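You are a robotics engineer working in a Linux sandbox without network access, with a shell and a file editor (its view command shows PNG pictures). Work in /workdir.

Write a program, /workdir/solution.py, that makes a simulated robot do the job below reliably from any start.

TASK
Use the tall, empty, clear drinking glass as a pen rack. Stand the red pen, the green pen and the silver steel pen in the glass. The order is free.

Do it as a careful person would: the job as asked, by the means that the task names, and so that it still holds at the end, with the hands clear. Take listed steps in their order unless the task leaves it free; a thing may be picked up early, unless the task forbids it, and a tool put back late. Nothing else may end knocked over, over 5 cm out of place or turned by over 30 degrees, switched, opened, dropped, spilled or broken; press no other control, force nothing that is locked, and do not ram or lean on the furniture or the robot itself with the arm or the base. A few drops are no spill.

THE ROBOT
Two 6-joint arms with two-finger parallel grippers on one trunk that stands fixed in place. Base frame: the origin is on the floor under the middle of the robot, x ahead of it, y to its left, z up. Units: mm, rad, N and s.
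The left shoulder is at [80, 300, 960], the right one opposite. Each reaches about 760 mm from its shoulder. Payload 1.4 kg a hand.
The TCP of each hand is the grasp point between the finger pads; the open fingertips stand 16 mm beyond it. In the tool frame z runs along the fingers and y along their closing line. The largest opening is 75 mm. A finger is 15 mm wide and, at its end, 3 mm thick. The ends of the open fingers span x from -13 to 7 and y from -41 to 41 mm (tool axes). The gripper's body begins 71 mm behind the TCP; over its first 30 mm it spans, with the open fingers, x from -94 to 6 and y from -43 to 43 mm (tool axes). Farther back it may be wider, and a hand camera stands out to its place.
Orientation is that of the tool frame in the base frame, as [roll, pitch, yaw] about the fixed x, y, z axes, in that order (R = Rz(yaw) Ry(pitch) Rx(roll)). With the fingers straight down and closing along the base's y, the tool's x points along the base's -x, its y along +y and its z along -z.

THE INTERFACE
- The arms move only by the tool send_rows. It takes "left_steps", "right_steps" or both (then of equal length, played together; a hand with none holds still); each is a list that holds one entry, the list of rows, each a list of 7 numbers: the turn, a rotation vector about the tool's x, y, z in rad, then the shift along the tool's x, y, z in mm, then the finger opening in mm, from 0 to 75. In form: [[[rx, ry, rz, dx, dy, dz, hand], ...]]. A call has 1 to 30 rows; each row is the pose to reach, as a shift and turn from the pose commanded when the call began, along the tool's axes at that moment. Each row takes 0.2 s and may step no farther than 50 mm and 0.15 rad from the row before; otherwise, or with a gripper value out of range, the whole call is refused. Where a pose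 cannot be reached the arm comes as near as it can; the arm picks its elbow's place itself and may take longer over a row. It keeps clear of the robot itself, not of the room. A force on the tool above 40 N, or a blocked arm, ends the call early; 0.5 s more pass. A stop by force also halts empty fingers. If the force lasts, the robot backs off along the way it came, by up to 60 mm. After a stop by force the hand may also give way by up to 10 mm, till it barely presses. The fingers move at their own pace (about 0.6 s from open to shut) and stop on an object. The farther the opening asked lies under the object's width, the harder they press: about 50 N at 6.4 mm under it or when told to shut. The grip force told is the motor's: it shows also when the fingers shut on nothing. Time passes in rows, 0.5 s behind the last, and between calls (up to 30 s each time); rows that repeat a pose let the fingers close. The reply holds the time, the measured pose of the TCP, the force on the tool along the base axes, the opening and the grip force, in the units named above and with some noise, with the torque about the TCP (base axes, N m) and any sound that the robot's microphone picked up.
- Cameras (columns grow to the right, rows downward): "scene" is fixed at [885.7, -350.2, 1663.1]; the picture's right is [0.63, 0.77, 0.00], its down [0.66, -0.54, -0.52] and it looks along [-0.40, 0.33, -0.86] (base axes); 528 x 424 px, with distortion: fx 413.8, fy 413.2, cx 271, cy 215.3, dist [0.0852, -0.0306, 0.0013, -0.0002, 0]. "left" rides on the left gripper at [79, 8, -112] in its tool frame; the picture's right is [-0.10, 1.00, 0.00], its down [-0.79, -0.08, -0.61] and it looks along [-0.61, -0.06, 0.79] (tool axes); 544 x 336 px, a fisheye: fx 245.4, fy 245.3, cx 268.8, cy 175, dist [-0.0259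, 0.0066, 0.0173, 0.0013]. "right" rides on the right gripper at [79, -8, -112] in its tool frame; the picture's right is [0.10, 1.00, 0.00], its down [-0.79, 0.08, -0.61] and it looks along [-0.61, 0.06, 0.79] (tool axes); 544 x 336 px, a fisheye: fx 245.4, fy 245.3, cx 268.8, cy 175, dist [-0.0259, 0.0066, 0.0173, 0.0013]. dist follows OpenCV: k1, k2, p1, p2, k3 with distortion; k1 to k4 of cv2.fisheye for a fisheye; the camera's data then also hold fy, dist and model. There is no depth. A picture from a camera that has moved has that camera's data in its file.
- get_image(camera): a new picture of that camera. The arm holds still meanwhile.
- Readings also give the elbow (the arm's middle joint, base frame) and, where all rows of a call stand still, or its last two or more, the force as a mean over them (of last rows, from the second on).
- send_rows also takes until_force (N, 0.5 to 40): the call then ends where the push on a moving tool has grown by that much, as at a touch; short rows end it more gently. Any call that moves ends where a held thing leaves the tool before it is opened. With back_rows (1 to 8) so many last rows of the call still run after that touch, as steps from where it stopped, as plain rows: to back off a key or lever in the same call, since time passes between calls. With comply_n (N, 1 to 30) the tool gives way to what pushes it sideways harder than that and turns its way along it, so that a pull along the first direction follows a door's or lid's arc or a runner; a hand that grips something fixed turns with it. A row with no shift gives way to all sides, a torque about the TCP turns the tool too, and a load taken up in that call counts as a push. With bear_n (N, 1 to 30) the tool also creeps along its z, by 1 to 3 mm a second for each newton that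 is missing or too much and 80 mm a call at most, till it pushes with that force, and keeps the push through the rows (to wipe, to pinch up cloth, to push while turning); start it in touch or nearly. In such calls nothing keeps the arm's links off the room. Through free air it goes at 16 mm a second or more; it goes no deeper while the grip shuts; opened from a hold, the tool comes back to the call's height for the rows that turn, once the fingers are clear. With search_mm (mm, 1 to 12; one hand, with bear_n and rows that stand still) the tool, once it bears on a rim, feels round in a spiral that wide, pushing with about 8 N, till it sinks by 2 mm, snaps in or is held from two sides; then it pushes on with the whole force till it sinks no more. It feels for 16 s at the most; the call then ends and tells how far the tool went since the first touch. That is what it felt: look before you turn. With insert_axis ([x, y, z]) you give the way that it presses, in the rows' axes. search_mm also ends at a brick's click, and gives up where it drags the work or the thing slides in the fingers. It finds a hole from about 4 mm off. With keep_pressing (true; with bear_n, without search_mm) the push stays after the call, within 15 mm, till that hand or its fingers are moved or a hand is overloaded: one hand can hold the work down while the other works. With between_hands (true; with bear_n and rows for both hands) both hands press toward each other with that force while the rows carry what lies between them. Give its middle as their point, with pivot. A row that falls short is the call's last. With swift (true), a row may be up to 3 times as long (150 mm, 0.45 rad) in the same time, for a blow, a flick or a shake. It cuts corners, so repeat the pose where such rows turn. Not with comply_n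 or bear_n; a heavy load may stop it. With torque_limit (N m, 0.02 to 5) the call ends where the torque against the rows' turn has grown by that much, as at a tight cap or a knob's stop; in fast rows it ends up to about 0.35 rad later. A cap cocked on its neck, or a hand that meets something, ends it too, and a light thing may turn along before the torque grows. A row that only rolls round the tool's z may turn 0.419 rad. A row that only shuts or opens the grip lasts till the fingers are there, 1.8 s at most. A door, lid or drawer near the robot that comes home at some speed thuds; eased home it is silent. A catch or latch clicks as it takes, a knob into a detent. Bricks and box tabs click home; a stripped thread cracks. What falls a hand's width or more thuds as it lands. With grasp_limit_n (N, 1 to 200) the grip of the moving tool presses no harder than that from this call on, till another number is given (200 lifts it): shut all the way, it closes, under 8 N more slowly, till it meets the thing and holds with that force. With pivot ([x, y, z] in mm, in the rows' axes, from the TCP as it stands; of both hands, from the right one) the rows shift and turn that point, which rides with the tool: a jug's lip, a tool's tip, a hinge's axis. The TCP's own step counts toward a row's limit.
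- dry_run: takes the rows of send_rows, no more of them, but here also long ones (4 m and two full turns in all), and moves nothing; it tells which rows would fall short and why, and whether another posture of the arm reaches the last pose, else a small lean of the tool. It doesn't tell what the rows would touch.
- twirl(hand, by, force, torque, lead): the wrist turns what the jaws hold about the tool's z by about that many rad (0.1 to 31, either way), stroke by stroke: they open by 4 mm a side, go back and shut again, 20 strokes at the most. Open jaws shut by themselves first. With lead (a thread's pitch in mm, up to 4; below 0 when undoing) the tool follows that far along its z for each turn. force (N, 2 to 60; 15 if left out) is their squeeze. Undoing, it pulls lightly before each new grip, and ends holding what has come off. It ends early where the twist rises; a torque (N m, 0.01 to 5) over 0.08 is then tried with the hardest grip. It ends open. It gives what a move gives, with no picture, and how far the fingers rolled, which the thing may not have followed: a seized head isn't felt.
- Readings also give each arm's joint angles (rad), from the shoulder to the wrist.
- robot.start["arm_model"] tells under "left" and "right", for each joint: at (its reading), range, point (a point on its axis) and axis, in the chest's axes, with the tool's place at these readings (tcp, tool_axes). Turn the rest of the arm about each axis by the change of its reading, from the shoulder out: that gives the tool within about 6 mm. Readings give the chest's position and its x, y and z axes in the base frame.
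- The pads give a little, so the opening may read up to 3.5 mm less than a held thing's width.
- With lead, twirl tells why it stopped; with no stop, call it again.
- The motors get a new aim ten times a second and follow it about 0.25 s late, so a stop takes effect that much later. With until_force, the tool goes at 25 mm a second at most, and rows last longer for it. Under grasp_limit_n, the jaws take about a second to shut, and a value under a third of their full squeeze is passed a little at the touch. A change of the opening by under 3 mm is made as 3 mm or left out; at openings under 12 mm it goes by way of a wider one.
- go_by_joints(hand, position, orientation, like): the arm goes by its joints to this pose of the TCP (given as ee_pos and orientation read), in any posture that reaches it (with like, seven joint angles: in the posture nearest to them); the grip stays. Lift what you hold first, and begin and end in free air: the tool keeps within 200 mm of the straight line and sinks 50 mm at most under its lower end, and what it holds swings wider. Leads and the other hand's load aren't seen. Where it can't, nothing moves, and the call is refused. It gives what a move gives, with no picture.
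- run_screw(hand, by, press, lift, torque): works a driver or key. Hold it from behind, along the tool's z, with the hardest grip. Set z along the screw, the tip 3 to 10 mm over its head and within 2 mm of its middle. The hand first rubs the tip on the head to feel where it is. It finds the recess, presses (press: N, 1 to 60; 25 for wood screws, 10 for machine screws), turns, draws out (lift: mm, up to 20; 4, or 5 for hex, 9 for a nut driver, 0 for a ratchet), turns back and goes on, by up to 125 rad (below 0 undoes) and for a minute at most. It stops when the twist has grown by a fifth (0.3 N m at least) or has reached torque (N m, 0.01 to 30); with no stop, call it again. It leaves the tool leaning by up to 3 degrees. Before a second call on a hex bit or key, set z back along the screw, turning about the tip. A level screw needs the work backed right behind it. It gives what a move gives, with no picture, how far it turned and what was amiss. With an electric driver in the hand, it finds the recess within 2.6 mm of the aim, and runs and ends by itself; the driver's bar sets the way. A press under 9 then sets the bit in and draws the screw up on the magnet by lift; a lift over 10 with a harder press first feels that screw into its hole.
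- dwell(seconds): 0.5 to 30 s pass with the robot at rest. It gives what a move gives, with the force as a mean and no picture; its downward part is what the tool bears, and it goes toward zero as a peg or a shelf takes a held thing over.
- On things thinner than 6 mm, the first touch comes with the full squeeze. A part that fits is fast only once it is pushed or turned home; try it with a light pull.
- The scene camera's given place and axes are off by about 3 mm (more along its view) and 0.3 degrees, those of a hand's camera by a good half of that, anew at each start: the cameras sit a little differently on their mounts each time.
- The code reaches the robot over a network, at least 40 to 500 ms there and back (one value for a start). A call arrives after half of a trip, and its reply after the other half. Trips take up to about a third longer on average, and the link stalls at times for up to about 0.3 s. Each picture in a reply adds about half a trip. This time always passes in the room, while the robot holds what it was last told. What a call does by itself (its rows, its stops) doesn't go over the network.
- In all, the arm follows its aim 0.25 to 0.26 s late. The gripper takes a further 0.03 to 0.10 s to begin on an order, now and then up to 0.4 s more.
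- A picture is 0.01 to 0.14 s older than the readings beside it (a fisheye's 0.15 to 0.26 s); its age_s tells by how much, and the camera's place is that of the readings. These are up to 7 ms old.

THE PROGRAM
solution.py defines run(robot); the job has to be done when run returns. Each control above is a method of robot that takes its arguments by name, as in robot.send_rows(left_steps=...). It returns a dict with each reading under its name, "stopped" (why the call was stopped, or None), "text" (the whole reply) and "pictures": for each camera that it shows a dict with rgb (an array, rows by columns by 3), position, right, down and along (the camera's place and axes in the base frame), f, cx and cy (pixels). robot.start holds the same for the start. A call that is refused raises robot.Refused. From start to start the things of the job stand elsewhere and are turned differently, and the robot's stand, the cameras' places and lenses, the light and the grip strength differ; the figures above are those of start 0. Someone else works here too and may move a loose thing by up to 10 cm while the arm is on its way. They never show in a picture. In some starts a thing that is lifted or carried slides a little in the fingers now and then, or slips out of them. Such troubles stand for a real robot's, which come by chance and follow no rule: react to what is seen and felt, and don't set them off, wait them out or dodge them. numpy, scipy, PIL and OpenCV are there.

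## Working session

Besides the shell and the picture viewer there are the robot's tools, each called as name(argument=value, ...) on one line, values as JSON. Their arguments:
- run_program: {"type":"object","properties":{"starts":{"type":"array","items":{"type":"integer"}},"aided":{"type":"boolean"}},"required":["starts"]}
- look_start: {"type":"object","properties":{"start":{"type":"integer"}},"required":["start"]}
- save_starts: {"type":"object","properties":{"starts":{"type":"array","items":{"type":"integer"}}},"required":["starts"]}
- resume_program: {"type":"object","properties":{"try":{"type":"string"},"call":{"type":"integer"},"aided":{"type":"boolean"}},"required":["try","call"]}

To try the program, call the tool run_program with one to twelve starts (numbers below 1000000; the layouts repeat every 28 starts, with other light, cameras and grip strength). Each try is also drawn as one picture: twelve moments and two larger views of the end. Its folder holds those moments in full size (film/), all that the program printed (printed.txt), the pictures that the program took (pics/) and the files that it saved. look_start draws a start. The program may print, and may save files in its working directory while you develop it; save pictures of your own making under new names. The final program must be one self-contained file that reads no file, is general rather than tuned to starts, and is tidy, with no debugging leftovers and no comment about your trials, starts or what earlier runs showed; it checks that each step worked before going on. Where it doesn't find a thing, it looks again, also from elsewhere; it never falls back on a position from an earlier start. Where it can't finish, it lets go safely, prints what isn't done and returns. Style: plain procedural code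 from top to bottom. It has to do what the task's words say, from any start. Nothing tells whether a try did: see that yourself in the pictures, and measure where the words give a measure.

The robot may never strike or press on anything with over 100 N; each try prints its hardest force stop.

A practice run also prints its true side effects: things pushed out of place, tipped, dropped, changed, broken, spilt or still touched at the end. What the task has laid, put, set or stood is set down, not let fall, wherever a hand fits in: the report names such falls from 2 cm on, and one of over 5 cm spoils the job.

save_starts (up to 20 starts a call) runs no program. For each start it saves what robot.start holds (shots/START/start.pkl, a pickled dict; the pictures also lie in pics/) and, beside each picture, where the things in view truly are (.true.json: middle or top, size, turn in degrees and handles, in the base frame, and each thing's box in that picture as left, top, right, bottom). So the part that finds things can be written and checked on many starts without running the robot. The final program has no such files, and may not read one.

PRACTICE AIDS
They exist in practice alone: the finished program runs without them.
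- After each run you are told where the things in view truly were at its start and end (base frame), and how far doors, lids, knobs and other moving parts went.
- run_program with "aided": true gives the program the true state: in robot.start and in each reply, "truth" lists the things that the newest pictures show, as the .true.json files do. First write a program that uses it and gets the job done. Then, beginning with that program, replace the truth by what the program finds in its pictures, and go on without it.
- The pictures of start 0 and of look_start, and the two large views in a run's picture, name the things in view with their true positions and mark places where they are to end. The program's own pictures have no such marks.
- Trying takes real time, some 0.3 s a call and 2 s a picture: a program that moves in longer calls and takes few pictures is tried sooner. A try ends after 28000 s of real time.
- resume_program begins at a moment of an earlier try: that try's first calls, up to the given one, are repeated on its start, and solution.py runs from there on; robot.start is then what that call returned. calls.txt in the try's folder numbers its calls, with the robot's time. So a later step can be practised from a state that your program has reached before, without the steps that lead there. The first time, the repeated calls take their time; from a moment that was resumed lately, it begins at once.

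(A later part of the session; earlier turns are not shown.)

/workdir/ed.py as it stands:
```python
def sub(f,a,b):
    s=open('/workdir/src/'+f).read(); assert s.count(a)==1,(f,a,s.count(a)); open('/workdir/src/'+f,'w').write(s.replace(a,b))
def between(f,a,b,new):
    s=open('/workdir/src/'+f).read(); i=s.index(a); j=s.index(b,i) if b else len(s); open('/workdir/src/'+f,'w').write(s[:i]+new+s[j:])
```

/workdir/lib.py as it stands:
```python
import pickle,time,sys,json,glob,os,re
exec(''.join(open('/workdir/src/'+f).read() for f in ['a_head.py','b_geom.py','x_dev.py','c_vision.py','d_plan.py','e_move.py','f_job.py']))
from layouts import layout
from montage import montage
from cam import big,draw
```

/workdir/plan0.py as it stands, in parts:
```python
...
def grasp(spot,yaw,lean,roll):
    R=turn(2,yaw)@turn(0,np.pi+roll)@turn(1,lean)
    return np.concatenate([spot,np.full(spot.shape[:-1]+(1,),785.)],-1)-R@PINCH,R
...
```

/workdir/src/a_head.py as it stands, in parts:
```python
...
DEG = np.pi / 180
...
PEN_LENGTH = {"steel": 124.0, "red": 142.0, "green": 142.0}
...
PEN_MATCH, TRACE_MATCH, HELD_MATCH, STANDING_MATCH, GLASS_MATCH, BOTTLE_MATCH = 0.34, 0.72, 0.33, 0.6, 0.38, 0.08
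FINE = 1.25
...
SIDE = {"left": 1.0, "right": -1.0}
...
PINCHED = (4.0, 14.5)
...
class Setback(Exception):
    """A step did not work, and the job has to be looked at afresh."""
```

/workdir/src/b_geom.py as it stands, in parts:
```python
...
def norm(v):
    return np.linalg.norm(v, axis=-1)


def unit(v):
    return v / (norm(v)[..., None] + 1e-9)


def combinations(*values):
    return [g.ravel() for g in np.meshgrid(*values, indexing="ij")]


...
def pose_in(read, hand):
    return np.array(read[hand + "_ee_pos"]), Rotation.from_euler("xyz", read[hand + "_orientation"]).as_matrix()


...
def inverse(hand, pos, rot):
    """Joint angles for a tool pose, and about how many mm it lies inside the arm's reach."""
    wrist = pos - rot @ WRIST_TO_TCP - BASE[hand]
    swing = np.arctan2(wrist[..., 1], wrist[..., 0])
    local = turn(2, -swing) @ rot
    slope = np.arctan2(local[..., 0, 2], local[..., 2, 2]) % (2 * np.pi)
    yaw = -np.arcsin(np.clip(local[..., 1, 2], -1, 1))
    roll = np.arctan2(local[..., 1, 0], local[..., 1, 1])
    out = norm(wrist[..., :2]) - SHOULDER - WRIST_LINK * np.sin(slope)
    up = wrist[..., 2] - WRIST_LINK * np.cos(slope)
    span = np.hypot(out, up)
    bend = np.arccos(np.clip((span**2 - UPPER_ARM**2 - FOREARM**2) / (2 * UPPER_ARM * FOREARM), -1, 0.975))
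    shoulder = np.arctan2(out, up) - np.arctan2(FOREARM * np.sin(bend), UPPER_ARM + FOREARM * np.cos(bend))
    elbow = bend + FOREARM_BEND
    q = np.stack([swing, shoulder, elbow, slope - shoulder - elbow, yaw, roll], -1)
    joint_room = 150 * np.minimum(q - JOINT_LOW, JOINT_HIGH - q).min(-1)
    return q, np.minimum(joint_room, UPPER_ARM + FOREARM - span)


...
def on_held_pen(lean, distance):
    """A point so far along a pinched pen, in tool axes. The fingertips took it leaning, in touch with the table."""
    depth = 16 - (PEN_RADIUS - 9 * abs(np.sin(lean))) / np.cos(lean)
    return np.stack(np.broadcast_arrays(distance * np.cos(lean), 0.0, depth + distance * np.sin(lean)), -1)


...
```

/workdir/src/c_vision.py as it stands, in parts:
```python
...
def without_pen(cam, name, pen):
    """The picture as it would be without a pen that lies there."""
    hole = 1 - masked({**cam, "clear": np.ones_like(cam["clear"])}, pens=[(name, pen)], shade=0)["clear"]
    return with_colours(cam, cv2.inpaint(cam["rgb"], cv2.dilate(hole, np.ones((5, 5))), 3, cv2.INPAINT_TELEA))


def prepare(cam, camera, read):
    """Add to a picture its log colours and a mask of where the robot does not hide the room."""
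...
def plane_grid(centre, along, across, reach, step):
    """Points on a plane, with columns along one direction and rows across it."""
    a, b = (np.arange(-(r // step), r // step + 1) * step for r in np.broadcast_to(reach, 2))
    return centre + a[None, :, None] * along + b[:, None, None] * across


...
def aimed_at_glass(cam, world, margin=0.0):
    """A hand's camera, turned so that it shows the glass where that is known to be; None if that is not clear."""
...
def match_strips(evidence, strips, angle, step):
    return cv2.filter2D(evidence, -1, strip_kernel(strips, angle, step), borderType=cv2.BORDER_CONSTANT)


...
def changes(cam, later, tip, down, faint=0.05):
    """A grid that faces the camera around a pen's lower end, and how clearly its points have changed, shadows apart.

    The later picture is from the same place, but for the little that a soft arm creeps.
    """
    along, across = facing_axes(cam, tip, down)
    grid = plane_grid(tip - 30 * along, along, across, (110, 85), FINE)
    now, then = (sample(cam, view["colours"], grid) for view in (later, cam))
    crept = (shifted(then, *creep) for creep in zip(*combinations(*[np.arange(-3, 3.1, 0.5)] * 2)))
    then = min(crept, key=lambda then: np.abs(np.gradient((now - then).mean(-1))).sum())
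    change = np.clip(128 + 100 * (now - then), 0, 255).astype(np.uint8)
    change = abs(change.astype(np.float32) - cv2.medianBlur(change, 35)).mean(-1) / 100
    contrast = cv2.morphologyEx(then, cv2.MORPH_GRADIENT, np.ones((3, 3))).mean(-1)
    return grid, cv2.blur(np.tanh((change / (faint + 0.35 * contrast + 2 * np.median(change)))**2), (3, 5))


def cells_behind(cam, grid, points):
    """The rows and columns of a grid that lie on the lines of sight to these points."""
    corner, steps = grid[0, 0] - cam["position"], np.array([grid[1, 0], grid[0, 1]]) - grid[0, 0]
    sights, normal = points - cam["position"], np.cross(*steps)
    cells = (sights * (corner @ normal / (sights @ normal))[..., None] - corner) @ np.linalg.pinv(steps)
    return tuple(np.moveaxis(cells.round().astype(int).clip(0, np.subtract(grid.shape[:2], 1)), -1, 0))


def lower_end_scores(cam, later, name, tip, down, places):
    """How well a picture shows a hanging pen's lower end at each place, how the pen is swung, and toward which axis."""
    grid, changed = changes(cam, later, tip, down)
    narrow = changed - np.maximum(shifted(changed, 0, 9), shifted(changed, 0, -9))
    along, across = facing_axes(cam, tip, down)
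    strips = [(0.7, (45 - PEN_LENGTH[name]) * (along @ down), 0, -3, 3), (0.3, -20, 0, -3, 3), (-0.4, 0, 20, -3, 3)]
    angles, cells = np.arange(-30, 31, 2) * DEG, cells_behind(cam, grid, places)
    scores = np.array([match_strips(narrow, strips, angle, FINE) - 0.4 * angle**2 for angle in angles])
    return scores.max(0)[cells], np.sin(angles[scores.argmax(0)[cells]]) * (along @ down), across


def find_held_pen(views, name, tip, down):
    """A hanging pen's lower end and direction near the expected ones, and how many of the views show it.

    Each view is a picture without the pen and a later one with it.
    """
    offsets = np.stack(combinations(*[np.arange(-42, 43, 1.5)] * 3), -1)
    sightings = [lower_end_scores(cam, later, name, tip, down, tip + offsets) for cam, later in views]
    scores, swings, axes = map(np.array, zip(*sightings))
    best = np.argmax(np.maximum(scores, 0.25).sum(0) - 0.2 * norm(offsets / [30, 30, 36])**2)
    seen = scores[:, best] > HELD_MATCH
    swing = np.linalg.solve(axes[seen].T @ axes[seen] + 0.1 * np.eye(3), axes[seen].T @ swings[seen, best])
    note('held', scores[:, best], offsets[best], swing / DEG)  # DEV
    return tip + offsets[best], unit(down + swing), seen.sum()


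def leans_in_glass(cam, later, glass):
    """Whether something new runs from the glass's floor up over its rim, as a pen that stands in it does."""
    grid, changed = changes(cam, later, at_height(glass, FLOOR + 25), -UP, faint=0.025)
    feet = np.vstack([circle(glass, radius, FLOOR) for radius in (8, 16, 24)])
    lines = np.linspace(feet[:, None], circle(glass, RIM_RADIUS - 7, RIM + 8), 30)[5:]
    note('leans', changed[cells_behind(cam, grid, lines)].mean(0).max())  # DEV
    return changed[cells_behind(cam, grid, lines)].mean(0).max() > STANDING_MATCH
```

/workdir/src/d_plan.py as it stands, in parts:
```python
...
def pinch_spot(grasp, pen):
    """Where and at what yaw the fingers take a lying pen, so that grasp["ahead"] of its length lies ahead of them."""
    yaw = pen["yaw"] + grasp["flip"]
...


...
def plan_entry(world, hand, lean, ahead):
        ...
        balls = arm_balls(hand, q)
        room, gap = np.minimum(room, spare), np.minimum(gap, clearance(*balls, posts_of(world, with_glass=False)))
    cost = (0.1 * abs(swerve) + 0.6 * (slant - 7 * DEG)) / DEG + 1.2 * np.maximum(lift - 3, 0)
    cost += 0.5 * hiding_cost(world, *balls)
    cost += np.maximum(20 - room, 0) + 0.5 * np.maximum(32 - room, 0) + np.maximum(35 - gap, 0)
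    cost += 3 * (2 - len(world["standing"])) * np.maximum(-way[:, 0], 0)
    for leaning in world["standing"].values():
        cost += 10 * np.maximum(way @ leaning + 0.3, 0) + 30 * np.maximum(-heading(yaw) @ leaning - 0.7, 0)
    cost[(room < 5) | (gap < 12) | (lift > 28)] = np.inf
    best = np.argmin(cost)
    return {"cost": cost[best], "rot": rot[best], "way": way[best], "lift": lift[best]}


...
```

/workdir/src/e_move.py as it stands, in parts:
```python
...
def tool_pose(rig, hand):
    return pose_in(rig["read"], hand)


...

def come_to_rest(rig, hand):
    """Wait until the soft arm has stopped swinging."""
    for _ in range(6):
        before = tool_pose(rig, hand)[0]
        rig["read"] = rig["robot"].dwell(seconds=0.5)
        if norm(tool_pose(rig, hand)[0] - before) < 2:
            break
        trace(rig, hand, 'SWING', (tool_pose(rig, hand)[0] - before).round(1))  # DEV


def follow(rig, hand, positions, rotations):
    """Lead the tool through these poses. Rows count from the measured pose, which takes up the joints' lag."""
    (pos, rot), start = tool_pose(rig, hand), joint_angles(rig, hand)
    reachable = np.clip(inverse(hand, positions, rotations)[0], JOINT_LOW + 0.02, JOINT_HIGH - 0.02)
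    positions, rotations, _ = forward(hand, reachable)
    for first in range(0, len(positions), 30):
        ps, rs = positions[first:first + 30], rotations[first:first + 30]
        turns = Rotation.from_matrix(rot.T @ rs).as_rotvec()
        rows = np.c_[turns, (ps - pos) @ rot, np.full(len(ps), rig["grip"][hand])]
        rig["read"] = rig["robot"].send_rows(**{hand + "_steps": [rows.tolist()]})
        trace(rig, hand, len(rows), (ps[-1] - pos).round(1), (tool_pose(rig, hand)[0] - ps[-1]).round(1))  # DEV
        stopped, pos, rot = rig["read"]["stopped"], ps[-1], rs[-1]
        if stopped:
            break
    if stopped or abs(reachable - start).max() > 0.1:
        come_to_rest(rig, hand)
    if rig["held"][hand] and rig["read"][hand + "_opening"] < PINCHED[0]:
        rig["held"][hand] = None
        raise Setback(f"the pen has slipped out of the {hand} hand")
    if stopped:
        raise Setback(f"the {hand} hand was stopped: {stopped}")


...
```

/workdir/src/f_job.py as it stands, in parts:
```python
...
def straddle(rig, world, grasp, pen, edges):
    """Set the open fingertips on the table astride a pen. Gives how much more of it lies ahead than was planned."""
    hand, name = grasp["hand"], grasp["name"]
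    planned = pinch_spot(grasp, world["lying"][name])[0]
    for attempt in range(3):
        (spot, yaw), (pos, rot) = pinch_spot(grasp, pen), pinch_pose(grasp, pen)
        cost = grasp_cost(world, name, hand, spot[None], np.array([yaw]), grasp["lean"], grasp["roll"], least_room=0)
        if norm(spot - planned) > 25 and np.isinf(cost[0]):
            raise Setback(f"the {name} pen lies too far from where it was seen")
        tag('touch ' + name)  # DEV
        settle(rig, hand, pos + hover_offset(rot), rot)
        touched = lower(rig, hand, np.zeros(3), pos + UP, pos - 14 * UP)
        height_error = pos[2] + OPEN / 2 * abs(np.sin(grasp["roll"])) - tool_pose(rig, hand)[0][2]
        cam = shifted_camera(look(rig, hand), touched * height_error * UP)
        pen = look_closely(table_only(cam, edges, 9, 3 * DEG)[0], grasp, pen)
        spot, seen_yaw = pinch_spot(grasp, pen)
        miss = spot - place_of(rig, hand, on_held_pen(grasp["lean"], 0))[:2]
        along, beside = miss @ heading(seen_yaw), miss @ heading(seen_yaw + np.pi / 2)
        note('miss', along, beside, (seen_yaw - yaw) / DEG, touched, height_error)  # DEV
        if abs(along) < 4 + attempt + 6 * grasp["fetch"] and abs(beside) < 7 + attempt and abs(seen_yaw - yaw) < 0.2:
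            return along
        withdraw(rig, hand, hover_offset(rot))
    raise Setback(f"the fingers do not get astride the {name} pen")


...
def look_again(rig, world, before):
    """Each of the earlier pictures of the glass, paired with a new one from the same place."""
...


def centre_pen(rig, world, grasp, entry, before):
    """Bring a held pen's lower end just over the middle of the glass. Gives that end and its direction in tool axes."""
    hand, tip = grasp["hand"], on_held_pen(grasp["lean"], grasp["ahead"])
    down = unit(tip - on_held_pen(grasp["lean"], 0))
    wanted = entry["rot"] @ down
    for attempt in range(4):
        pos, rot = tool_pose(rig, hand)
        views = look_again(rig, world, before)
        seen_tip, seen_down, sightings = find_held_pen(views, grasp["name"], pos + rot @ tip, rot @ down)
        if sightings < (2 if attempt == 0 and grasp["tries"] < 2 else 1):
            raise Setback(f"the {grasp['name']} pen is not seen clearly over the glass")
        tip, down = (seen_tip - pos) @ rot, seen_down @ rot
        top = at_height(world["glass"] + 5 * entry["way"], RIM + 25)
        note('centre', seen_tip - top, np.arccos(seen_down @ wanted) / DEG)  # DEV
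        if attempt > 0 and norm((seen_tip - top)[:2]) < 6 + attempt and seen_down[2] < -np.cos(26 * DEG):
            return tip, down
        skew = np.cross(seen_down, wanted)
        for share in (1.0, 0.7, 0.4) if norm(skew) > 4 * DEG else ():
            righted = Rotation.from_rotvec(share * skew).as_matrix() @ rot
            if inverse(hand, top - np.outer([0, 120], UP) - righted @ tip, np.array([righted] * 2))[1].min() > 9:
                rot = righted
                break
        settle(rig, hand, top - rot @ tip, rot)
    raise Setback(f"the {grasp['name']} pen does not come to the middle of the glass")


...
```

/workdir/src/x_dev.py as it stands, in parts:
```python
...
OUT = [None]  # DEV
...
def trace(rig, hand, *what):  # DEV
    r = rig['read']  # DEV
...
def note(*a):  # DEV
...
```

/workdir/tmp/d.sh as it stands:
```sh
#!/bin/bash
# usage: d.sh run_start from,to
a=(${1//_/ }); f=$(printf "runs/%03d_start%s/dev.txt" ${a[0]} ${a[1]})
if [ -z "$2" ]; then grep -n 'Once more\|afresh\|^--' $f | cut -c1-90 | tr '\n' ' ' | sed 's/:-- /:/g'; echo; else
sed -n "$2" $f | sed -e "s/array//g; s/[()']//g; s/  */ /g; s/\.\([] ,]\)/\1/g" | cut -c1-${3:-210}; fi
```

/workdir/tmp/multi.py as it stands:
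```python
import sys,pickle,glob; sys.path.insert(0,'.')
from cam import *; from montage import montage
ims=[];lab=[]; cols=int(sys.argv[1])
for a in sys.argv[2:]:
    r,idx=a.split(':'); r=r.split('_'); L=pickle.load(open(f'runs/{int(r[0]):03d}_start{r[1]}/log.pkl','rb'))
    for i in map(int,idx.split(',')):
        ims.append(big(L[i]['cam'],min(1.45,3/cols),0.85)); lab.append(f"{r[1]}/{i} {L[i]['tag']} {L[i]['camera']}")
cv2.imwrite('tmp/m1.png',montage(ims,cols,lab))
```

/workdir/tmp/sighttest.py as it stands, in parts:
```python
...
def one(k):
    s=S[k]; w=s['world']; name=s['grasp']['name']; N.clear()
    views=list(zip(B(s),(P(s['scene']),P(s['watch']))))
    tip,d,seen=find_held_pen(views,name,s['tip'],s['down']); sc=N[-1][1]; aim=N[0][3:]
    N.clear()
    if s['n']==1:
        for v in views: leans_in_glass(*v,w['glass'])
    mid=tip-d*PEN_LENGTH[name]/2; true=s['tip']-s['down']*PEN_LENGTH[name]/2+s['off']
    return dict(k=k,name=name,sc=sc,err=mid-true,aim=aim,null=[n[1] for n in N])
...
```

```bash
cd /workdir && export OMP_NUM_THREADS=1 && python - <<'EOF'
from ed import *
sub('b_geom.py','-1, 0.975))','-1, 0.94))')
# held pen
sub('c_vision.py','grid = plane_grid(tip - 30 * along, along, across, (110, 85), FINE)','grid = plane_grid(tip - 30 * along, along, across, (120, 105), FINE)')
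sub('c_vision.py','''    angles, cells = np.arange(-30, 31, 2) * DEG, cells_behind(cam, grid, places)
    scores = np.array([match_strips(narrow, strips, angle, FINE) - 0.4 * angle**2 for angle in angles])
''','''    angles, cells = np.arange(-44, 45, 2) * DEG, cells_behind(cam, grid, places)
    scores = np.array([match_strips(narrow, strips, angle, FINE) - 0.25 * angle**2 for angle in angles])
''')
between('c_vision.py','def find_held_pen(','def leans_in_glass','''def find_held_pen(views, name, tip, down, fingers):
    """A hanging pen's lower end and direction near the expected ones, and how many of the views show it.

    Each view is a picture without the pen and a later one with it. The search goes farthest along the
    fingers, which is where the end swings to when the pen turns between them.
    """
    beside = unit(np.cross(down, fingers))
    offsets = np.stack(combinations(np.arange(-81, 82, 1.5), *[np.arange(-42, 43, 1.5)] * 2), -1)
    places = tip + offsets @ [np.cross(beside, down), beside, down]
    scores, swings, axes = map(np.array, zip(*[lower_end_scores(*view, name, tip, down, places) for view in views]))
    best = np.argmax(np.maximum(scores, 0.25).sum(0) - 0.2 * norm(offsets / [55, 30, 36])**2)
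    seen = scores[:, best] > HELD_MATCH
    swing = np.linalg.solve(axes[seen].T @ axes[seen] + 0.1 * np.eye(3), axes[seen].T @ swings[seen, best])
    note('held', scores[:, best], offsets[best], swing / DEG)  # DEV
    return places[best], unit(down + swing), seen.sum()


''')
# moving
between('e_move.py','def come_to_rest','def follow','''def come_to_rest(rig, hand):
    """Wait until the soft arm has stopped swinging. Gives the reason if the robot stopped it meanwhile."""
    for _ in range(6):
        before = tool_pose(rig, hand)[0]
        rig["read"] = rig["robot"].dwell(seconds=0.5)
        if rig["read"]["stopped"] or norm(tool_pose(rig, hand)[0] - before) < 2:
            break
        trace(rig, hand, 'SWING', (tool_pose(rig, hand)[0] - before).round(1))  # DEV
    return rig["read"]["stopped"]


''')
sub('e_move.py','''        come_to_rest(rig, hand)
    if rig["held"][hand] and rig["read"][hand + "_opening"] < PINCHED[0]:
        rig["held"][hand] = None
        raise Setback(f"the pen has slipped out of the {hand} hand")
''','''        stopped = come_to_rest(rig, hand) or stopped
    for holder in SIDE:
        if rig["held"][holder] and rig["read"][holder + "_opening"] < PINCHED[0]:
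            rig["held"][holder] = None
            raise Setback(f"the pen has slipped out of the {holder} hand")
''')
sub('d_plan.py','cost[(room < 5) | (gap < 12) | (lift > 28)] = np.inf','cost[(room < 5) | (gap < 12) | (lift > 28) | (rot[:, 2, 2] > np.sin(20 * DEG))] = np.inf')
sub('f_job.py','''        views = look_again(rig, world, before)
        seen_tip, seen_down, sightings = find_held_pen(views, grasp["name"], pos + rot @ tip, rot @ down)
        if sightings < (2 if attempt == 0 and grasp["tries"] < 2 else 1):
            raise Setback(f"the {grasp['name']} pen is not seen clearly over the glass")
        tip, down = (seen_tip - pos) @ rot, seen_down @ rot
''','''        views = look_again(rig, world, before)
        seen_tip, seen_down, sightings = find_held_pen(views, name, pos + rot @ tip, rot @ down, rot[:, 2])
        # One view is enough only where it bears out what is expected.
        expected = norm(seen_tip - pos - rot @ tip) < 15 * max(attempt > 0, grasp["tries"])
        if sightings < (1 if expected else 2):
            raise Setback(f"the {name} pen is not seen clearly over the glass")
        tip, down = (seen_tip - pos) @ rot, seen_down @ rot
        note('lean', (np.arctan2(down[2], down[0]) - grasp["lean"]) / DEG, (np.arctan2(tip[2] - 12, tip[0]) - grasp["lean"]) / DEG)  # DEV
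        if abs(np.arctan2(down[2], down[0]) - grasp["lean"]) > 18 * DEG:
            grasp["lean"] = np.arctan2(down[2], down[0])
            raise Setback(f"the {name} pen has turned between the fingers")
''')
sub('f_job.py','''    hand, tip = grasp["hand"], on_held_pen(grasp["lean"], grasp["ahead"])
    down = unit''','''    hand, name, tip = grasp["hand"], grasp["name"], on_held_pen(grasp["lean"], grasp["ahead"])
    down = unit''')
sub('f_job.py','''    raise Setback(f"the {grasp['name']} pen does not come to the middle of the glass")''','''    raise Setback(f"the {name} pen does not come to the middle of the glass")''')
EOF
sed -i "s/tip,d,seen=find_held_pen(views,name,s\['tip'\],s\['down'\])/tip,d,seen=find_held_pen(views,name,s['tip'],s['down'],pose_in(s['scene']['read'],s['grasp']['hand'])[1][:,2])/" tmp/sighttest.py
time python tmp/sighttest.py
grep -h "held \[" runs/01[347]_*/dev.txt | python -c "
import sys,re,numpy as np
R=np.array([[float(x) for x in re.findall(r'-?\d+\.?\d*',l)] for l in sys.stdin]); print(R.shape); s=np.linalg.norm(R[:,5:8],axis=1); print(np.percentile(s,[50,90,95,98,100])); print(R[np.argsort(-s)[:12]])"
```

```text
[ 0.2  -0.22  0.67] [3.37 3.09 4.04] [ 7.87  9.39 13.44] scores [0.23 0.51 0.66 0.8  0.44 0.55 0.66 0.72]
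aim [0.42 0.45 0.46 0.47 0.48 0.49 0.5  0.5 ] [0.08 0.11 0.18 0.19 0.19 0.2  0.2  0.2 ]
null [[0.45 0.5  0.5  0.53 0.57 0.58 0.66 0.68 0.68 0.7  0.75 0.77]
 [0.33 0.36 0.38 0.39 0.45 0.46 0.5  0.54 0.55 0.56 0.56 0.58]]
[('56', 'steel', [0.85, 0.65]), ('56', 'red', [1.0, 1.0]), ('56', 'green', [1.0, 0.81]), ('57', 'steel', [0.98]), ('57', 'red', [1.0, 1.0]), ('57', 'green', [1.0, 1.0]), ('60', 'steel', [0.5]), ('60', 'red', [0.72, 0.97]), ('60', 'green', [0.74, 0.75]), ('61', 'steel', [0.84]), ('61', 'red', [1.0, 1.0]), ('61', 'green', [0.99, 0.92]), ('63', 'steel', [0.77]), ('63', 'red', [0.95, 1.0]), ('63', 'green', [0.91, 0.9]), ('64', 'steel', [0.97]), ('64', 'red', [0.98, 0.75]), ('64', 'green', [0.98, 0.99]), ('66', 'steel', [0.82]), ('66', 'red', [0.98, 1.0]), ('66', 'green', [1.0, 0.95]), ('68', 'steel', [1.0]), ('68', 'red', [1.0, 0.97]), ('69', 'steel', [1.0]), ('69', 'red', [1.0, 0.89]), ('69', 'green', [0.99, 0.98]), ('75', 'steel', [0.99]), ('75', 'red', [1.0, 1.0]), ('75', 'green', [0.94, 1.0]), ('76', 'steel', [0.93]), ('76', 'red', [1.0, 0.98]), ('76', 'green', [1.0, 0.98]), ('81', 'steel', [0.93]), ('81', 'red', [0.99, 1.0]), ('81', 'green', [0.96, 0.93])]
(256, 8)
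[ 2.2313427   6.23215942  7.1934584   8.68659048 13.80543733]
[[  0.33   0.49   7.5   -7.5   -9.     9.49 -10.02   0.36]
 [  0.34   0.58   7.5   -9.   -13.5    7.45  -9.03   0.34]
 [  0.88   0.61  -6.    -4.5   30.     9.11  -2.74   1.05]
 [  0.64   0.71  -7.5    7.5   34.5    8.82   3.02   0.59]
 [  0.9    0.54  -6.    -1.5   10.5    7.16  -5.09  -0.99]
 [  0.65   0.83 -10.5   10.5   36.     7.62   4.25   0.39]
 [  0.56   0.59   1.5    9.     4.5    6.2    5.46   0.08]
 [  0.69   0.7    7.5  -15.    -9.     3.33  -7.38   0.17]
 [  0.71   0.58 -10.5    3.    28.5    7.31   3.37   0.46]
 [  0.77   0.77 -12.     3.    33.     7.88  -1.59   0.1 ]
 [  0.37   0.55 -12.     1.5   12.     1.07   7.94  -0.5 ]
 [  0.75   0.49  -6.    -1.5   25.5    7.37   2.57   1.13]]
real	1m17.357s
user	2m18.968s
sys	0m8.057s
```

```bash
cd /workdir && tmp/d.sh 17_186; tmp/d.sh 17_165; tmp/d.sh 17_167; grep -n "held \[\|pic \|^--\|Once\|afresh\|centre" runs/017_start186/dev.txt | sed -n '/above red/,$p' | cut -c1-230 | head -50
```

```text
3:survey 11:watch 18:hover steel 26:touch steel 41:shut steel 48:Starting afresh: the pen has slipped out of the right hand 51:survey 59:watch 66:hover steel 74:touch steel 88:shut steel 94:lifted 97:above steel 113:bottom steel 129:release steel 134:confirm steel 141:survey 149:hover red 157:touch red 172:shut red 179:lay red 195:survey 203:watch 210:hover red 218:touch red 238:touch red 256:touch red 275:Starting afresh: the fingers do not get astride the red pen 278:survey 286:watch 293:hover red 301:touch red 315:shut red 321:lifted 324:above red 327:Once more: the pen has slipped out of the left hand 328:Starting afresh: the pen has slipped out of the left hand 331:survey 339:watch 346:hover red 354:touch red 370:touch red 387:shut red 394:lifted 397:above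 red 406:Once more: the red pen is not seen clearly over the glass 407:lifted 410:above red 417:Once more: the red pen is not seen clearly over the glass 418:lifted 421:above red 443:bottom red 460:release red 466:confirm red 469:Starting afresh: the glass has been moved 471:survey 480:hover green 488:touch green 502:shut green 509:lay green 523:survey 532:watch 539:hover green 547:touch green 565:touch green 581:shut green 588:lifted 591:above green 607:bottom green 625:release green 630:confirm green 637:survey 645:Starting afresh: no pen lies within reach 646:survey 654:Starting afresh: no pen lies within reach 655:survey 663:Starting afresh: no pen lies within reach 
3:survey 11:watch 18:hover steel 25:Starting afresh: the steel pen is not under the hand 28:survey 36:watch 43:hover steel 51:touch steel 66:shut steel 72:lifted 75:above steel 92:bottom steel 109:release steel 114:confirm steel 121:survey 129:watch 136:hover red 144:Starting afresh: the red pen is not seen between the fingers 147:survey 155:watch 162:hover red 170:Starting afresh: the red pen is not seen between the fingers 173:survey 181:watch 188:hover red 196:Starting afresh: the red pen is not seen between the fingers 199:survey 207:hover green 215:touch green 228:shut green 235:lay green 249:survey 257:watch 264:hover green 272:touch green 287:shut green 294:lifted 297:above green 314:bottom green 331:release green 336:confirm green 343:survey 351:watch 358:hover red 366:Starting afresh: the red pen is not seen between the fingers 369:survey 377:hover red 385:touch red 400:shut red 407:lay red 424:survey 432:watch 439:hover red 447:touch red 462:shut red 469:lifted 472:above red 494:bottom red 508:release red 513:confirm red 520:survey 
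3:survey 11:watch 18:hover steel 26:touch steel 40:shut steel 46:lifted 49:above steel 70:bottom steel 86:release steel 91:confirm steel 98:survey 106:hover red 114:Starting afresh: the red pen lies too far from where it was seen 116:survey 124:hover red 131:Starting afresh: the red pen is not under the hand 133:survey 141:hover red 149:touch red 154:Starting afresh: the left hand was stopped: stopped in row 9 (left hand): the force on 158:Starting afresh: the left hand was stopped: stopped in row 2 (left hand): the force on 160:survey 168:hover green 176:touch green 192:touch green 208:shut green 215:lay green 231:survey 239:watch 246:hover green 254:touch green 268:shut green 274:lifted 277:above green 293:bottom green 311:release green 316:confirm green 323:survey 331:hover red 338:Starting afresh: the red pen is not under the hand 340:survey 348:hover red 355:Starting afresh: the red pen is not under the hand 357:survey 365:hover red 373:touch red 393:touch red 406:shut red 413:lay red 427:survey 435:watch 442:hover red 450:touch red 463:shut red 470:lifted 473:above red 490:bottom red 508:release red 513:confirm red 520:survey 
324:-- above red
327:Once more: the pen has slipped out of the left hand
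328:Starting afresh: the pen has slipped out of the left hand
331:-- survey
332:   pic 34 scene ('pen', [570, 145, 785], -102, 179) ('drink', [711, -10, 838], 40, 0) ('pen', [627, -105, 785], -9, 0) ('steel', [699, -23, 849], 52, 105)
339:-- watch
342:   pic 35 right ('pen', [570, 145, 785], -102, 179) ('drink', [711, -10, 838], 40, 0) ('pen', [627, -105, 785], -9, 0) ('steel', [699, -23, 849], 52, 105)
343:   pic 36 scene ('pen', [570, 145, 785], -102, 179) ('drink', [711, -10, 838], 40, 0) ('pen', [627, -105, 785], -9, 0) ('steel', [699, -23, 849], 52, 105)
346:-- hover red
349:   pic 37 left ('pen', [570, 145, 785], -102, 179) ('drink', [711, -10, 838], 40, 0) ('pen', [627, -105, 785], -9, 0) ('steel', [699, -23, 849], 52, 105)
354:-- touch red
363:   pic 38 left ('pen', [570, 145, 785], -102, 179) ('drink', [711, -10, 838], 40, 0) ('pen', [627, -105, 785], -9, 0) ('steel', [699, -23, 849], 52, 105)
370:-- touch red
382:   pic 39 left ('pen', [570, 145, 785], -102, 179) ('drink', [711, -10, 838], 40, 0) ('pen', [627, -105, 785], -9, 0) ('steel', [699, -23, 849], 52, 105)
387:-- shut red
394:-- lifted
395:   pic 40 scene ('pen', [569, 146, 841], -103, 148) ('drink', [711, -10, 838], 40, 0) ('pen', [627, -105, 785], -9, 0) ('steel', [699, -23, 849], 52, 105)
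397:-- above red
402:   pic 41 scene ('pen', [741, -11, 1013], -36, 72) ('drink', [711, -10, 838], 40, 0) ('pen', [627, -105, 785], -9, 0) ('steel', [699, -23, 849], 52, 105)
404:   pic 42 right ('pen', [741, -11, 1013], -36, 72) ('drink', [711, -10, 838], 40, 0) ('pen', [627, -105, 785], -9, 0) ('steel', [699, -23, 849], 52, 105)
405:   held [ 0.68 -0.03] [-3.  -3.   1.5] [-2.15 -5.28  0.68]
406:Once more: the red pen is not seen clearly over the glass
407:-- lifted
408:   pic 43 scene ('pen', [741, -11, 1013], -36, 72) ('drink', [711, -10, 838], 40, 0) ('pen', [627, -105, 785], -9, 0) ('steel', [699, -23, 849], 52, 105)
410:-- above red
413:   pic 44 scene ('pen', [742, -12, 1016], -35, 71) ('drink', [711, -10, 838], 40, 0) ('pen', [627, -105, 785], -9, 0) ('steel', [699, -23, 849], 52, 105)
415:   pic 45 right ('pen', [742, -12, 1016], -35, 71) ('drink', [711, -10, 838], 40, 0) ('pen', [627, -105, 785], -9, 0) ('steel', [699, -23, 849], 52, 105)
416:   held [ 0.69 -0.04] [-4.5 -1.5  3. ] [-2.17 -5.36  0.69]
417:Once more: the red pen is not seen clearly over the glass
418:-- lifted
419:   pic 46 scene ('pen', [742, -12, 1016], -35, 71) ('drink', [711, -10, 838], 40, 0) ('pen', [627, -105, 785], -9, 0) ('steel', [699, -23, 849], 52, 105)
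421:-- above red
424:   pic 47 scene ('pen', [740, -12, 1014], -36, 72) ('drink', [711, -10, 838], 40, 0) ('pen', [627, -105, 785], -9, 0) ('steel', [699, -23, 849], 52, 105)
426:   pic 48 right ('pen', [740, -12, 1014], -36, 72) ('drink', [711, -10, 838], 40, 0) ('pen', [627, -105, 785], -9, 0) ('steel', [699, -23, 849], 52, 105)
427:   held [ 0.69 -0.03] [-4.5 -1.5  3. ] [-2.18 -5.32  0.71]
428:   centre [-6.88 -6.28 33.94] 5.85
432:   pic 49 scene ('pen', [744, -14, 990], -26, 67) ('drink', [711, -10, 838], 40, 0) ('pen', [627, -105, 785], -9, 0) ('steel', [699, -23, 849], 52, 105)
434:   pic 50 right ('pen', [744, -14, 990], -26, 67) ('drink', [711, -10, 838], 40, 0) ('pen', [627, -105, 785], -9, 0) ('steel', [699, -23, 849], 52, 105)
435:   held [ 0.73 -0.05] [-6.  -4.5  6. ] [-1.37 -3.21  0.44]
436:   centre [-4.35 -6.19 13.14] 4.04
438:   pic 51 scene ('pen', [748, -12, 972], -20, 66) ('drink', [711, -10, 838], 40, 0) ('pen', [627, -105, 785], -9, 0) ('steel', [699, -23, 849], 52, 105)
440:   pic 52 right ('pen', [748, -12, 972], -20, 66) ('drink', [711, -10, 838], 40, 0) ('pen', [627, -105, 785], -9, 0) ('steel', [699, -23, 849], 52, 105)
441:   held [ 0.67 -0.07] [-4.5 -1.5  6. ] [-0.89 -2.08  0.28]
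442:   centre [-4.23 -1.65  0.98] 2.4
443:-- bottom red
458:   pic 53 scene ('pen', [752, -11, 866], -20, 59) ('drink', [685, -9, 838], 45, 0) ('pen', [627, -105, 785], -9, 0) ('steel', [685, -12, 843], 71, 116)
460:-- release red
466:-- confirm red
467:   pic 54 scene ('pen', [759, 3, 785], -32, 18) ('drink', [683, -9, 838], 48, 0) ('pen', [627, -105, 785], -9, 0) ('steel', [684, -11, 843], 73, 116)
469:Starting afresh: the glass has been moved
```

```bash
cd /workdir && export OMP_NUM_THREADS=1 && python - <<'EOF'
from ed import *
sub('c_vision.py','and how many of the views show it.','and the cameras that show it.')
sub('c_vision.py','return places[best], unit(down + swing), seen.sum()','return places[best], unit(down + swing), [cam for (cam, _), shows in zip(views, seen) if shows]')
sub('f_job.py','''        seen_tip, seen_down, sightings = find_held_pen(views, name, pos + rot @ tip, rot @ down, rot[:, 2])
        # One view is enough only where it bears out what is expected.
        expected = norm(seen_tip - pos - rot @ tip) < 15 * max(attempt > 0, grasp["tries"])
        if sightings < (1 if expected else 2):
''','''        seen_tip, seen_down, cams = find_held_pen(views, name, pos + rot @ tip, rot @ down, rot[:, 2])
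        # One view is enough only where it bears out an earlier sighting or, from the side, the grasp.
        from_side = any(abs(unit((seen_tip - cam["position"])[:2]) @ rot[:2, 2]) < 0.8 for cam in cams)
        leeway = 15 if attempt > 0 else 15 * grasp["tries"] * from_side
        if len(cams) < (1 if norm(seen_tip - pos - rot @ tip) < leeway else 2):
''')
EOF
cat > tmp/t186.py <<'EOF'
import sys; sys.path.insert(0,'.')
from lib import *
OUT[0]=sys.stdout
L=pickle.load(open('runs/017_start186/log.pkl','rb'))
P=lambda e: prepare(e['cam'],e['camera'],e['read'])
w=L[35]['world']; before=[without_pen(P(L[36]),'red',w['lying']['red']),aimed_at_glass(P(L[35]),w)]
for a,b in ((41,42),(49,50)):
    g=L[a]['held']['left']; pos,rot=pose_in(L[a]['read'],'left'); tip=on_held_pen(g['lean'],g['ahead']); down=unit(tip-on_held_pen(g['lean'],0))
    t,d,c=find_held_pen(list(zip(before,(P(L[a]),P(L[b])))),'red',pos+rot@tip,rot@down,rot[:,2])
    dd=d@rot; tt=(t-pos)@rot
    print(g['lean']/DEG,g['ahead'],t,d,len(c),'mid',t-71*d,[x['centre'] for x in L[a]['truth'] if x['centre'][2]>900],np.arctan2(dd[2],dd[0])/DEG,np.arctan2(tt[2]-12,tt[0])/DEG)
EOF
python tmp/t186.py; tmp/d.sh 17_186 '346,396p'
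```

```text
   aimed [ 8.  2. 13.] 0.0 0.54 0.32
   held [0.79 0.59] [ 52.5  -3.  -10.5] [ 19.54 -11.3    0.08]
10.0 115.09444061541801 [756.15 -23.33 958.72] [ 0.26 -0.28 -0.92] 2 mid [ 737.38   -3.34 1024.22] [[741.0, -11.0, 1013.0], [720.0, 200.0, 990.0], [946.0, 300.0, 916.0]] 31.440088333746672 36.85356314172841
   held [0.74 0.65] [54.  -1.5 -4.5] [ 18.92 -10.3    0.46]
10.0 115.09444061541801 [764.85 -23.08 930.06] [ 0.32 -0.2  -0.93] 2 mid [742.44  -9.05 995.96] [[744.0, -14.0, 990.0], [720.0, 200.0, 990.0], [946.0, 300.0, 916.0]] 30.57852175250157 36.216372809976995
-- hover red
 l t 415.0 23 [ 258.2 -198.9 -115.3] [-2 4.3 4.5] at [568.8, 203.6, 847.4] F [8.3, 1.9, 0.5] open 40.0 0.1 
 l t 417.4 1 [ 2.2 -4.1 -3.3] [-1.2 0.5 2.2] at [569.6, 199.8, 845.1] F [-15.0, 0.7, 0.4] open 40.0 0.0 
 pic 37 left pen, [570, 145, 785], -102, 179 drink, [711, -10, 838], 40, 0 pen, [627, -105, 785], -9, 0 steel, [699, -23, 849], 52, 105
 edge 11.97 0.39 -4.0
 edge nan 0.0 81.0
 hover {xy: [573.5, 142 ], yaw: 4.5, score: 0.7} [ 9.5 -8 ] 0.0
 close {xy: [572.24, 136.95], yaw: 4.47, score: 1.0} [-1.26 -5.05] -2.0 5.2
-- touch red
 l t 420.2 5 [ 11.1 -13.8 -2.2] [ 2.1 -0.1 -1.2] at [582.8, 185.9, 841.7] F [-14.3, 2.0, 0.3] open 40.0 0.1 
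 l t 422.8 2 [ -0.8 -1.9 -20 ] [-3 0.4 -4 ] at [579.4, 184.4, 818.0] F [-2.1, 0.1, -0.4] open 40.0 0.0 
 l t 423.8 1 [ 1.8 -0.9 -6 ] [0.4 0.3 5.5] at [581.6, 183.8, 817.5] F [-7.7, 0.8, 0.4] open 40.0 0.1 
 l t 424.9 1 [-0 0 -6] [ 2.1 -0.9 2.4] at [583.7, 182.9, 813.9] F [-4.5, 0.5, 2.4] open 40.0 0.1 
 l t 425.9 1 [ 0 -0 -6] [ 0.1 -0.5 -0.9] at [583.8, 182.4, 807.0] F [5.3, -0.6, 1.7] open 40.0 0.2 
 l t 427.0 1 [-0 -0 -6] [ 0.9 -0.5 3.7] at [584.7, 181.9, 804.7] F [10.7, 1.0, 2.8] open 40.0 0.0 
 l t 428.0 1 [-1.9 0.9 -6 ] [ 1.7 -0.7 5.8] at [584.5, 182.1, 804.5] F [7.3, 0.5, 5.0] open 40.0 0.2 
 l t 429.1 1 [-1.8 0.7 -6 ] [ 1.5 -0.4 6 ] at [584.2, 182.4, 804.5] F [9.7, 0.6, 4.8] open 40.0 0.1 
 pic 38 left pen, [570, 145, 785], -102, 179 drink, [711, -10, 838], 40, 0 pen, [627, -105, 785], -9, 0 steel, [699, -23, 849], 52, 105
 edge 3.0 0.27 -5.0
 edge nan 0.0 87.0
 close {xy: [569.69, 143.7 ], yaw: 4.49, score: 0.99} [-2.55 6.75] 1.0 -6.0
 miss -6.33 -7.46 1.0 True -4.52
 l t 431.0 2 [ 0 0 20] [ -5.5 0.3 -16.8] at [578.7, 182.7, 807.7] F [-7.5, 1.8, -0.7] open 40.0 0.1 
 l t 433.1 6 [ 4.2 2.5 42.5] [ 1.1 -2.2 0.3] at [584.0, 183.0, 850.5] F [-8.6, 0.2, -0.4] open 40.0 0.0 
-- touch red
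 l t 436.1 4 [-6.7 9.7 -7.4] [ -2.5 -1.2 -12.3] at [574.8, 191.6, 830.6] F [15.2, -0.7, -0.8] open 40.0 0.1 
 l t 438.7 2 [3.2 0.6 6.5] [ 3.7 -0.5 10.6] at [581.0, 192.3, 847.0] F [-6.0, -1.0, -0.5] open 40.0 0.0 
 l t 440.0 2 [-3.7 0.5 -2.1] [ -3.7 0.1 -10.9] at [573.6, 192.9, 834.0] F [16.5, -1.0, -0.5] open 40.0 0.1 
 l t 441.4 2 [ 3.5 -2 -16.8] [ 2.2 1.3 13.2] at [579.3, 192.2, 830.4] F [-15.6, -0.7, 0.6] open 40.0 0.0 
 l t 442.5 1 [-0.5 -1.5 -6 ] [ 1.7 -0.9 -0.8] at [580.5, 189.8, 823.6] F [-3.5, 1.0, 0.8] open 40.0 0.1 
 l t 443.6 1 [ 0 0 -6.4] [0.3 0.4 2.7] at [580.8, 190.2, 819.9] F [0.2, -0.5, 1.5] open 40.0 0.1 
 l t 444.6 1 [-1.5 -0.1 -6 ] [ 0.3 0.1 -1.5] at [579.6, 190.2, 812.4] F [-0.6, 0.2, 1.6] open 40.0 0.0 
 l t 445.6 1 [-0 0 -6] [ 0.6 -0 1.6] at [580.2, 190.2, 808.0] F [-0.1, -0.1, 2.0] open 40.0 0.1 
 l t 446.7 1 [ 0 -0 -6] [0.2 0.3 2.2] at [580.4, 190.5, 804.2] F [1.1, -0.3, 2.6] open 40.0 0.2 
 l t 447.8 1 [ 0 0 -6] [-0.4 -0.4 5.6] at [580.0, 190.1, 803.8] F [8.2, -0.1, 5.6] open 40.0 0.7 
 l t 448.8 1 [-0 -0 -6] [0 0 6] at [580.0, 190.1, 803.8] F [10.2, 1.0, 6.4] open 40.0 0.2 
 pic 39 left pen, [570, 145, 785], -102, 179 drink, [711, -10, 838], 40, 0 pen, [627, -105, 785], -9, 0 steel, [699, -23, 849], 52, 105
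 edge 3.0 0.29 -4.5
 edge nan 0.0 87.0
 close {xy: [570.75, 144.7 ], yaw: 4.5, score: 0.99} [1.05 1 ] 1.0 -1.2
 miss -0.91 -1.39 1.0 True -3.82
-- shut red
 l t 450.7 2 [-0 0 0] [-4.1 0.7 -1.2] at [575.9, 190.8, 802.6] F [3.7, 0.1, 7.7] open 26.2 0.1 
 l t 452.2 2 [ 0 0 -0] [-2.1 0.2 -0.8] at [573.8, 191.0, 801.8] F [-5.5, 1.7, 5.9] open 16.2 0.9 
 l t 453.6 2 [-0 0 0] [ 2.2 -0.1 -0 ] at [576.0, 190.9, 801.8] F [2.5, -0.5, 6.5] open 8.9 53.9 
 l t 454.9 2 [-0 -0 20] [ -0.7 0.6 -17.9] at [575.3, 191.5, 803.9] F [-6.6, 0.6, -0.5] open 8.9 53.8 
 l t 456.5 4 [-0.5 2.3 43.5] [ -2 -2.1 -12.3] at [572.8, 191.7, 835.1] F [-0.7, 1.1, -1.7] open 8.9 54.1 
 l t 459.1 2 [ 1.9 2.1 12.2] [ 2.9 -0.8 10.7] at [577.7, 193.0, 858.1] F [-1.3, 0.6, -1.1] open 8.9 53.8 
-- lifted
 pic 40 scene pen, [569, 146, 841], -103, 148 drink, [711, -10, 838], 40, 0 pen, [627, -105, 785], -9, 0 steel, [699, -23, 849], 52, 105
 glass 0.62 [0 0] 0.62
```

```bash
cd /workdir && export OMP_NUM_THREADS=1 && python - <<'EOF'
from ed import *
sub('f_job.py','''        note('lean', (np.arctan2(down[2], down[0]) - grasp["lean"]) / DEG, (np.arctan2(tip[2] - 12, tip[0]) - grasp["lean"]) / DEG)  # DEV
        if abs(np.arctan2(down[2], down[0]) - grasp["lean"]) > 18 * DEG:
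            grasp["lean"] = np.arctan2(down[2], down[0])
            raise''','''        ahead, _, forth = down + unit(tip - on_held_pen(grasp["lean"], 0))
        note('lean', (np.arctan2(forth, ahead) - grasp["lean"]) / DEG)  # DEV
        if abs(np.arctan2(forth, ahead) - grasp["lean"]) > 16 * DEG:
            grasp["lean"] = np.arctan2(forth, ahead)
            raise''')
sub('f_job.py','''        if abs(along) < 4 + attempt + 6 * grasp["fetch"] and abs(beside) < 7 + attempt and abs(seen_yaw - yaw) < 0.2:
''','''        if abs(along) < play + attempt and abs(beside) < 7 + attempt and abs(seen_yaw - yaw) < 0.2:
''')
sub('f_job.py','''    planned = pinch_spot(grasp, world["lying"][name])[0]
''','''    planned = pinch_spot(grasp, world["lying"][name])[0]
    play = np.clip(min(grasp["ahead"], PEN_LENGTH[name] - grasp["ahead"]) - 22, 4, 22)
''')
EOF
tmp/d.sh 17_165 '18,25p;121,146p;343,392p'; python tmp/multi.py 3 17_165:2,3,15,16,17,18
```

```text
-- hover steel
 r t 27.9 27 [ 153.6 446.3 -116.1] [ 0.5 -4.2 4.5] at [465.9, 43.8, 847.5] F [-11.4, -7.1, -0.2] open 40.1 0.0 
 r t 29.8 1 [-0.1 2.9 -4.5] [-0.5 -1.4 -0.9] at [464.9, 46.6, 842.1] F [-10.6, -7.0, -0.5] open 40.1 0.0 
 pic 3 right pen, [579, 195, 785], -65, 0 drink, [624, 63, 838], -99, 0 pen, [651, -118, 785], 148, 0 steel, [491, 129, 785], 110, 11
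 edge 16.5 0.58 0.0
 edge nan 0.0 81.0
 hover {xy: [500, 131], yaw: 5.04, score: 0.66} [50 40] -3.0
Starting afresh: the steel pen is not under the hand
-- survey
 pic 17 scene pen, [579, 195, 785], -65, 0 drink, [623, 63, 838], -98, 0 pen, [651, -118, 785], 148, 0 steel, [643, 56, 851], -3, 78
 bottle [712 202] 0.5 [ 400 -242]
 glass [617 64.5] 0.8
 red {xy: [556, 234], yaw: 2.01, score: 0.71}
 green {xy: [ 643 , -118.5], yaw: 2.57, score: 0.65}
 steel {xy: [658.5, 29.5], yaw: 4.64, score: 0.28}
 {name: red, hand: left, flip: 3.14, skew: 0.0, lean: 0.26, roll: 0.0, ahead: 116.0, fetch: False, cost: 5.62}
-- watch
 r t 133.6 16 [211.6 279.6 98.9] [ 1.7 -4.5 3.1] at [525.4, -124.7, 1059.0] F [-8.9, -1.5, -5.7] open 75.0 0.1 
 r t 135.6 2 [ 0 0 -0] [ 0 -0 0] at [525.4, -124.6, 1059.1] F [-6.0, -1.4, -3.7] open 75.0 0.0 
 pic 18 right pen, [579, 195, 785], -65, 0 drink, [623, 63, 838], -98, 0 pen, [651, -118, 785], 148, 0 steel, [643, 56, 851], -3, 78
 pic 19 scene pen, [579, 195, 785], -65, 0 drink, [623, 63, 838], -98, 0 pen, [651, -118, 785], 148, 0 steel, [643, 56, 851], -3, 78
 glass 0.8 [0 0] 0.8
 aimed [ 9 12 26] 4.0 0.45 0.29
-- hover red
 l t 147.3 28 [ 217.4 -120.7 -122.3] [-5.6 0.1 2.9] at [528.4, 281.3, 846.2] F [-6.0, 0.6, 0.1] open 39.7 0.1 
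 l t 149.2 1 [ 5.6 -0.1 -3 ] [1.1 0.7 0.6] at [535.1, 281.9, 843.9] F [-7.5, -0.5, 0.8] open 39.7 0.0 
 pic 20 left pen, [579, 195, 785], -65, 0 drink, [623, 63, 838], -98, 0 pen, [651, -118, 785], 148, 0 steel, [643, 56, 851], -3, 78
 edge 22.5 0.65 0.0
 edge nan 0.0 81.0
 hover {xy: [561 , 239.5], yaw: 2.02, score: 0.58} [5 5.5] 1.0
 close {xy: [555.13, 253.98], yaw: 1.99, score: 0.5} [-5.87 14.48] -2.0 -15.6
Starting afresh: the red pen is not seen between the fingers
 l t 157.5 28 [-225.3 118.1 115.9] [ 5.1 -2.6 -4 ] at [315.1, 397.4, 956.0] F [3.7, 0.7, 2.8] open 39.7 0.0 
 r t 162.4 16 [-215.4 -276.1 -98.9] [ 2.2 1.1 -3 ] at [312.2, -398.9, 957.0] F [2.0, -0.8, 0.9] open 75.0 0.0 
-- survey
 pic 45 scene pen, [579, 195, 785], -65, 0 drink, [623, 63, 838], -98, 0 pen, [605, 53, 858], 7, 93 steel, [635, 76, 849], 74, 94
 bottle [712 202] 0.5 [ 400 -242]
 glass [617 64.5] 0.74
 red {xy: [556, 234], yaw: 2.01, score: 0.71}
 green {xy: [577, 200], yaw: 2.04, score: 0.15}
 steel {xy: [658.5, 32.5], yaw: 4.64, score: 0.21}
 {name: red, hand: left, flip: 3.14, skew: 0.0, lean: 0.52, roll: 0.0, ahead: 116.0, fetch: False, cost: 34.48}
-- watch
 r t 378.1 18 [234.1 327.2 71.4] [ 3.4 -5.5 3.9] at [551.4, -77.6, 1033.5] F [-11.2, -3.3, -5.2] open 75.0 0.0 
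 r t 380.1 2 [ 0 0 -0] [0 0.1 0 ] at [551.4, -77.4, 1033.7] F [-7.4, -1.8, -3.2] open 75.0 0.0 
 pic 46 right pen, [579, 195, 785], -65, 0 drink, [623, 63, 838], -98, 0 pen, [605, 53, 858], 7, 93 steel, [635, 76, 849], 74, 94
 pic 47 scene pen, [579, 195, 785], -65, 0 drink, [623, 63, 838], -98, 0 pen, [605, 53, 858], 7, 93 steel, [635, 76, 849], 74, 94
 glass 0.74 [0 0] 0.74
 aimed [ 6 13 25] 4.0 0.35 0.14
-- hover red
 l t 391.5 27 [ 216.9 -110.7 -122.5] [-4.6 1.2 3.3] at [526.2, 289.3, 845.8] F [-3.6, -1.2, 0.9] open 40.1 0.1 
 l t 393.4 1 [ 4.6 -1.1 -3.3] [-1.1 -0.6 -1.8] at [529.7, 287.5, 840.7] F [-6.2, -0.9, 1.1] open 40.1 0.1 
 pic 48 left pen, [579, 195, 785], -65, 0 drink, [623, 63, 838], -98, 0 pen, [605, 53, 858], 7, 93 steel, [635, 76, 849], 74, 94
 edge 22.5 0.84 0.0
 edge nan 0.0 81.0
 hover {xy: [567 , 229.5], yaw: 2.02, score: 0.7} [11 -4.5] 1.0
 close {xy: [553.52, 258.96], yaw: 2.01, score: 0.45} [-13.48 29.46] -1.0 -32.4
Starting afresh: the red pen is not seen between the fingers
 l t 401.6 27 [-219.8 112.5 119.2] [ 6.5 -1.8 -3.4] at [316.5, 398.2, 956.6] F [4.3, 0.4, -0.1] open 40.1 0.1 
 r t 406.9 18 [-241.5 -323.3 -74 ] [ 2.2 -0.4 -1.9] at [312.2, -400.4, 958.1] F [5.5, -1.1, 2.0] open 75.0 0.0 
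-- survey
 pic 49 scene pen, [579, 195, 785], -65, 0 drink, [623, 63, 838], -98, 0 pen, [605, 53, 858], 7, 93 steel, [635, 76, 849], 74, 94
 bottle [712 202] 0.5 [ 400 -242]
 glass [617 64.5] 0.74
 red {xy: [556, 234], yaw: 2.01, score: 0.71}
 green {xy: [577, 200], yaw: 2.04, score: 0.15}
 steel {xy: [657.5, 31.5], yaw: 4.64, score: 0.21}
 {name: red, hand: left, flip: 0.0, skew: 0.0, lean: -0.26, roll: 0.0, ahead: 71.0, fetch: True, cost: 5.95}
-- hover red
 l t 414.9 14 [ 236.8 -157.9 -113.1] [-5.2 4.4 2.1] at [547.8, 244.8, 845.4] F [-12.3, 1.6, -0.9] open 40.1 0.2 
 l t 416.7 1 [ 5.1 -4.5 -2.3] [ 2.4 -0.3 -0.1] at [555.4, 240.1, 843.2] F [-10.4, 0.3, -1.1] open 40.1 0.1 
 pic 50 left pen, [579, 195, 785], -65, 0 drink, [623, 63, 838], -98, 0 pen, [605, 53, 858], 7, 93 steel, [635, 76, 849], 74, 94
 edge 13.5 0.55 0.5
 edge nan 0.0 81.0
 hover {xy: [557 , 234.5], yaw: 2.02, score: 0.65} [1 0.5] 1.0
 close {xy: [569.68, 207.31], yaw: 2.01, score: 0.95} [ 12.68 -27.19] -1.0 -30.0
-- touch red
 l t 418.7 5 [ 11.3 -26.4 0.1] [-0.4 -0.6 0.6] at [566.3, 213.1, 843.9] F [-8.7, 2.4, -1.5] open 40.1 0.1 
 l t 420.8 2 [ 1.4 -1.8 -20 ] [ 1.6 -0.3 6 ] at [569.3, 210.9, 829.9] F [4.6, -0.2, 1.2] open 40.1 0.0 
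 l t 421.7 2 [ -0 0 -12.1] [-0.4 -0.2 -1.3] at [568.9, 210.7, 816.5] F [2.5, 0.9, 1.9] open 40.1 0.0 
 l t 422.5 1 [-0 -0 -6] [ 0.4 -0.5 -0.6] at [569.3, 210.2, 809.9] F [-4.0, 0.7, 1.5] open 40.1 0.1 
 l t 423.2 1 [ 0 -0 -6] [0.4 0.3 0.4] at [569.7, 210.5, 804.3] F [1.0, -0.2, 2.3] open 40.1 0.0 
 l t 424.0 1 [ 0 0 -6] [-0.4 -0.5 0 ] at [569.3, 210.0, 798.3] F [-0.9, 0.4, 1.6] open 40.1 0.0 
 l t 424.8 1 [ 0 -0 -6] [-0.8 0.1 4.1] at [568.5, 210.1, 796.4] F [1.3, 0.6, 3.7] open 40.1 0.4 
```

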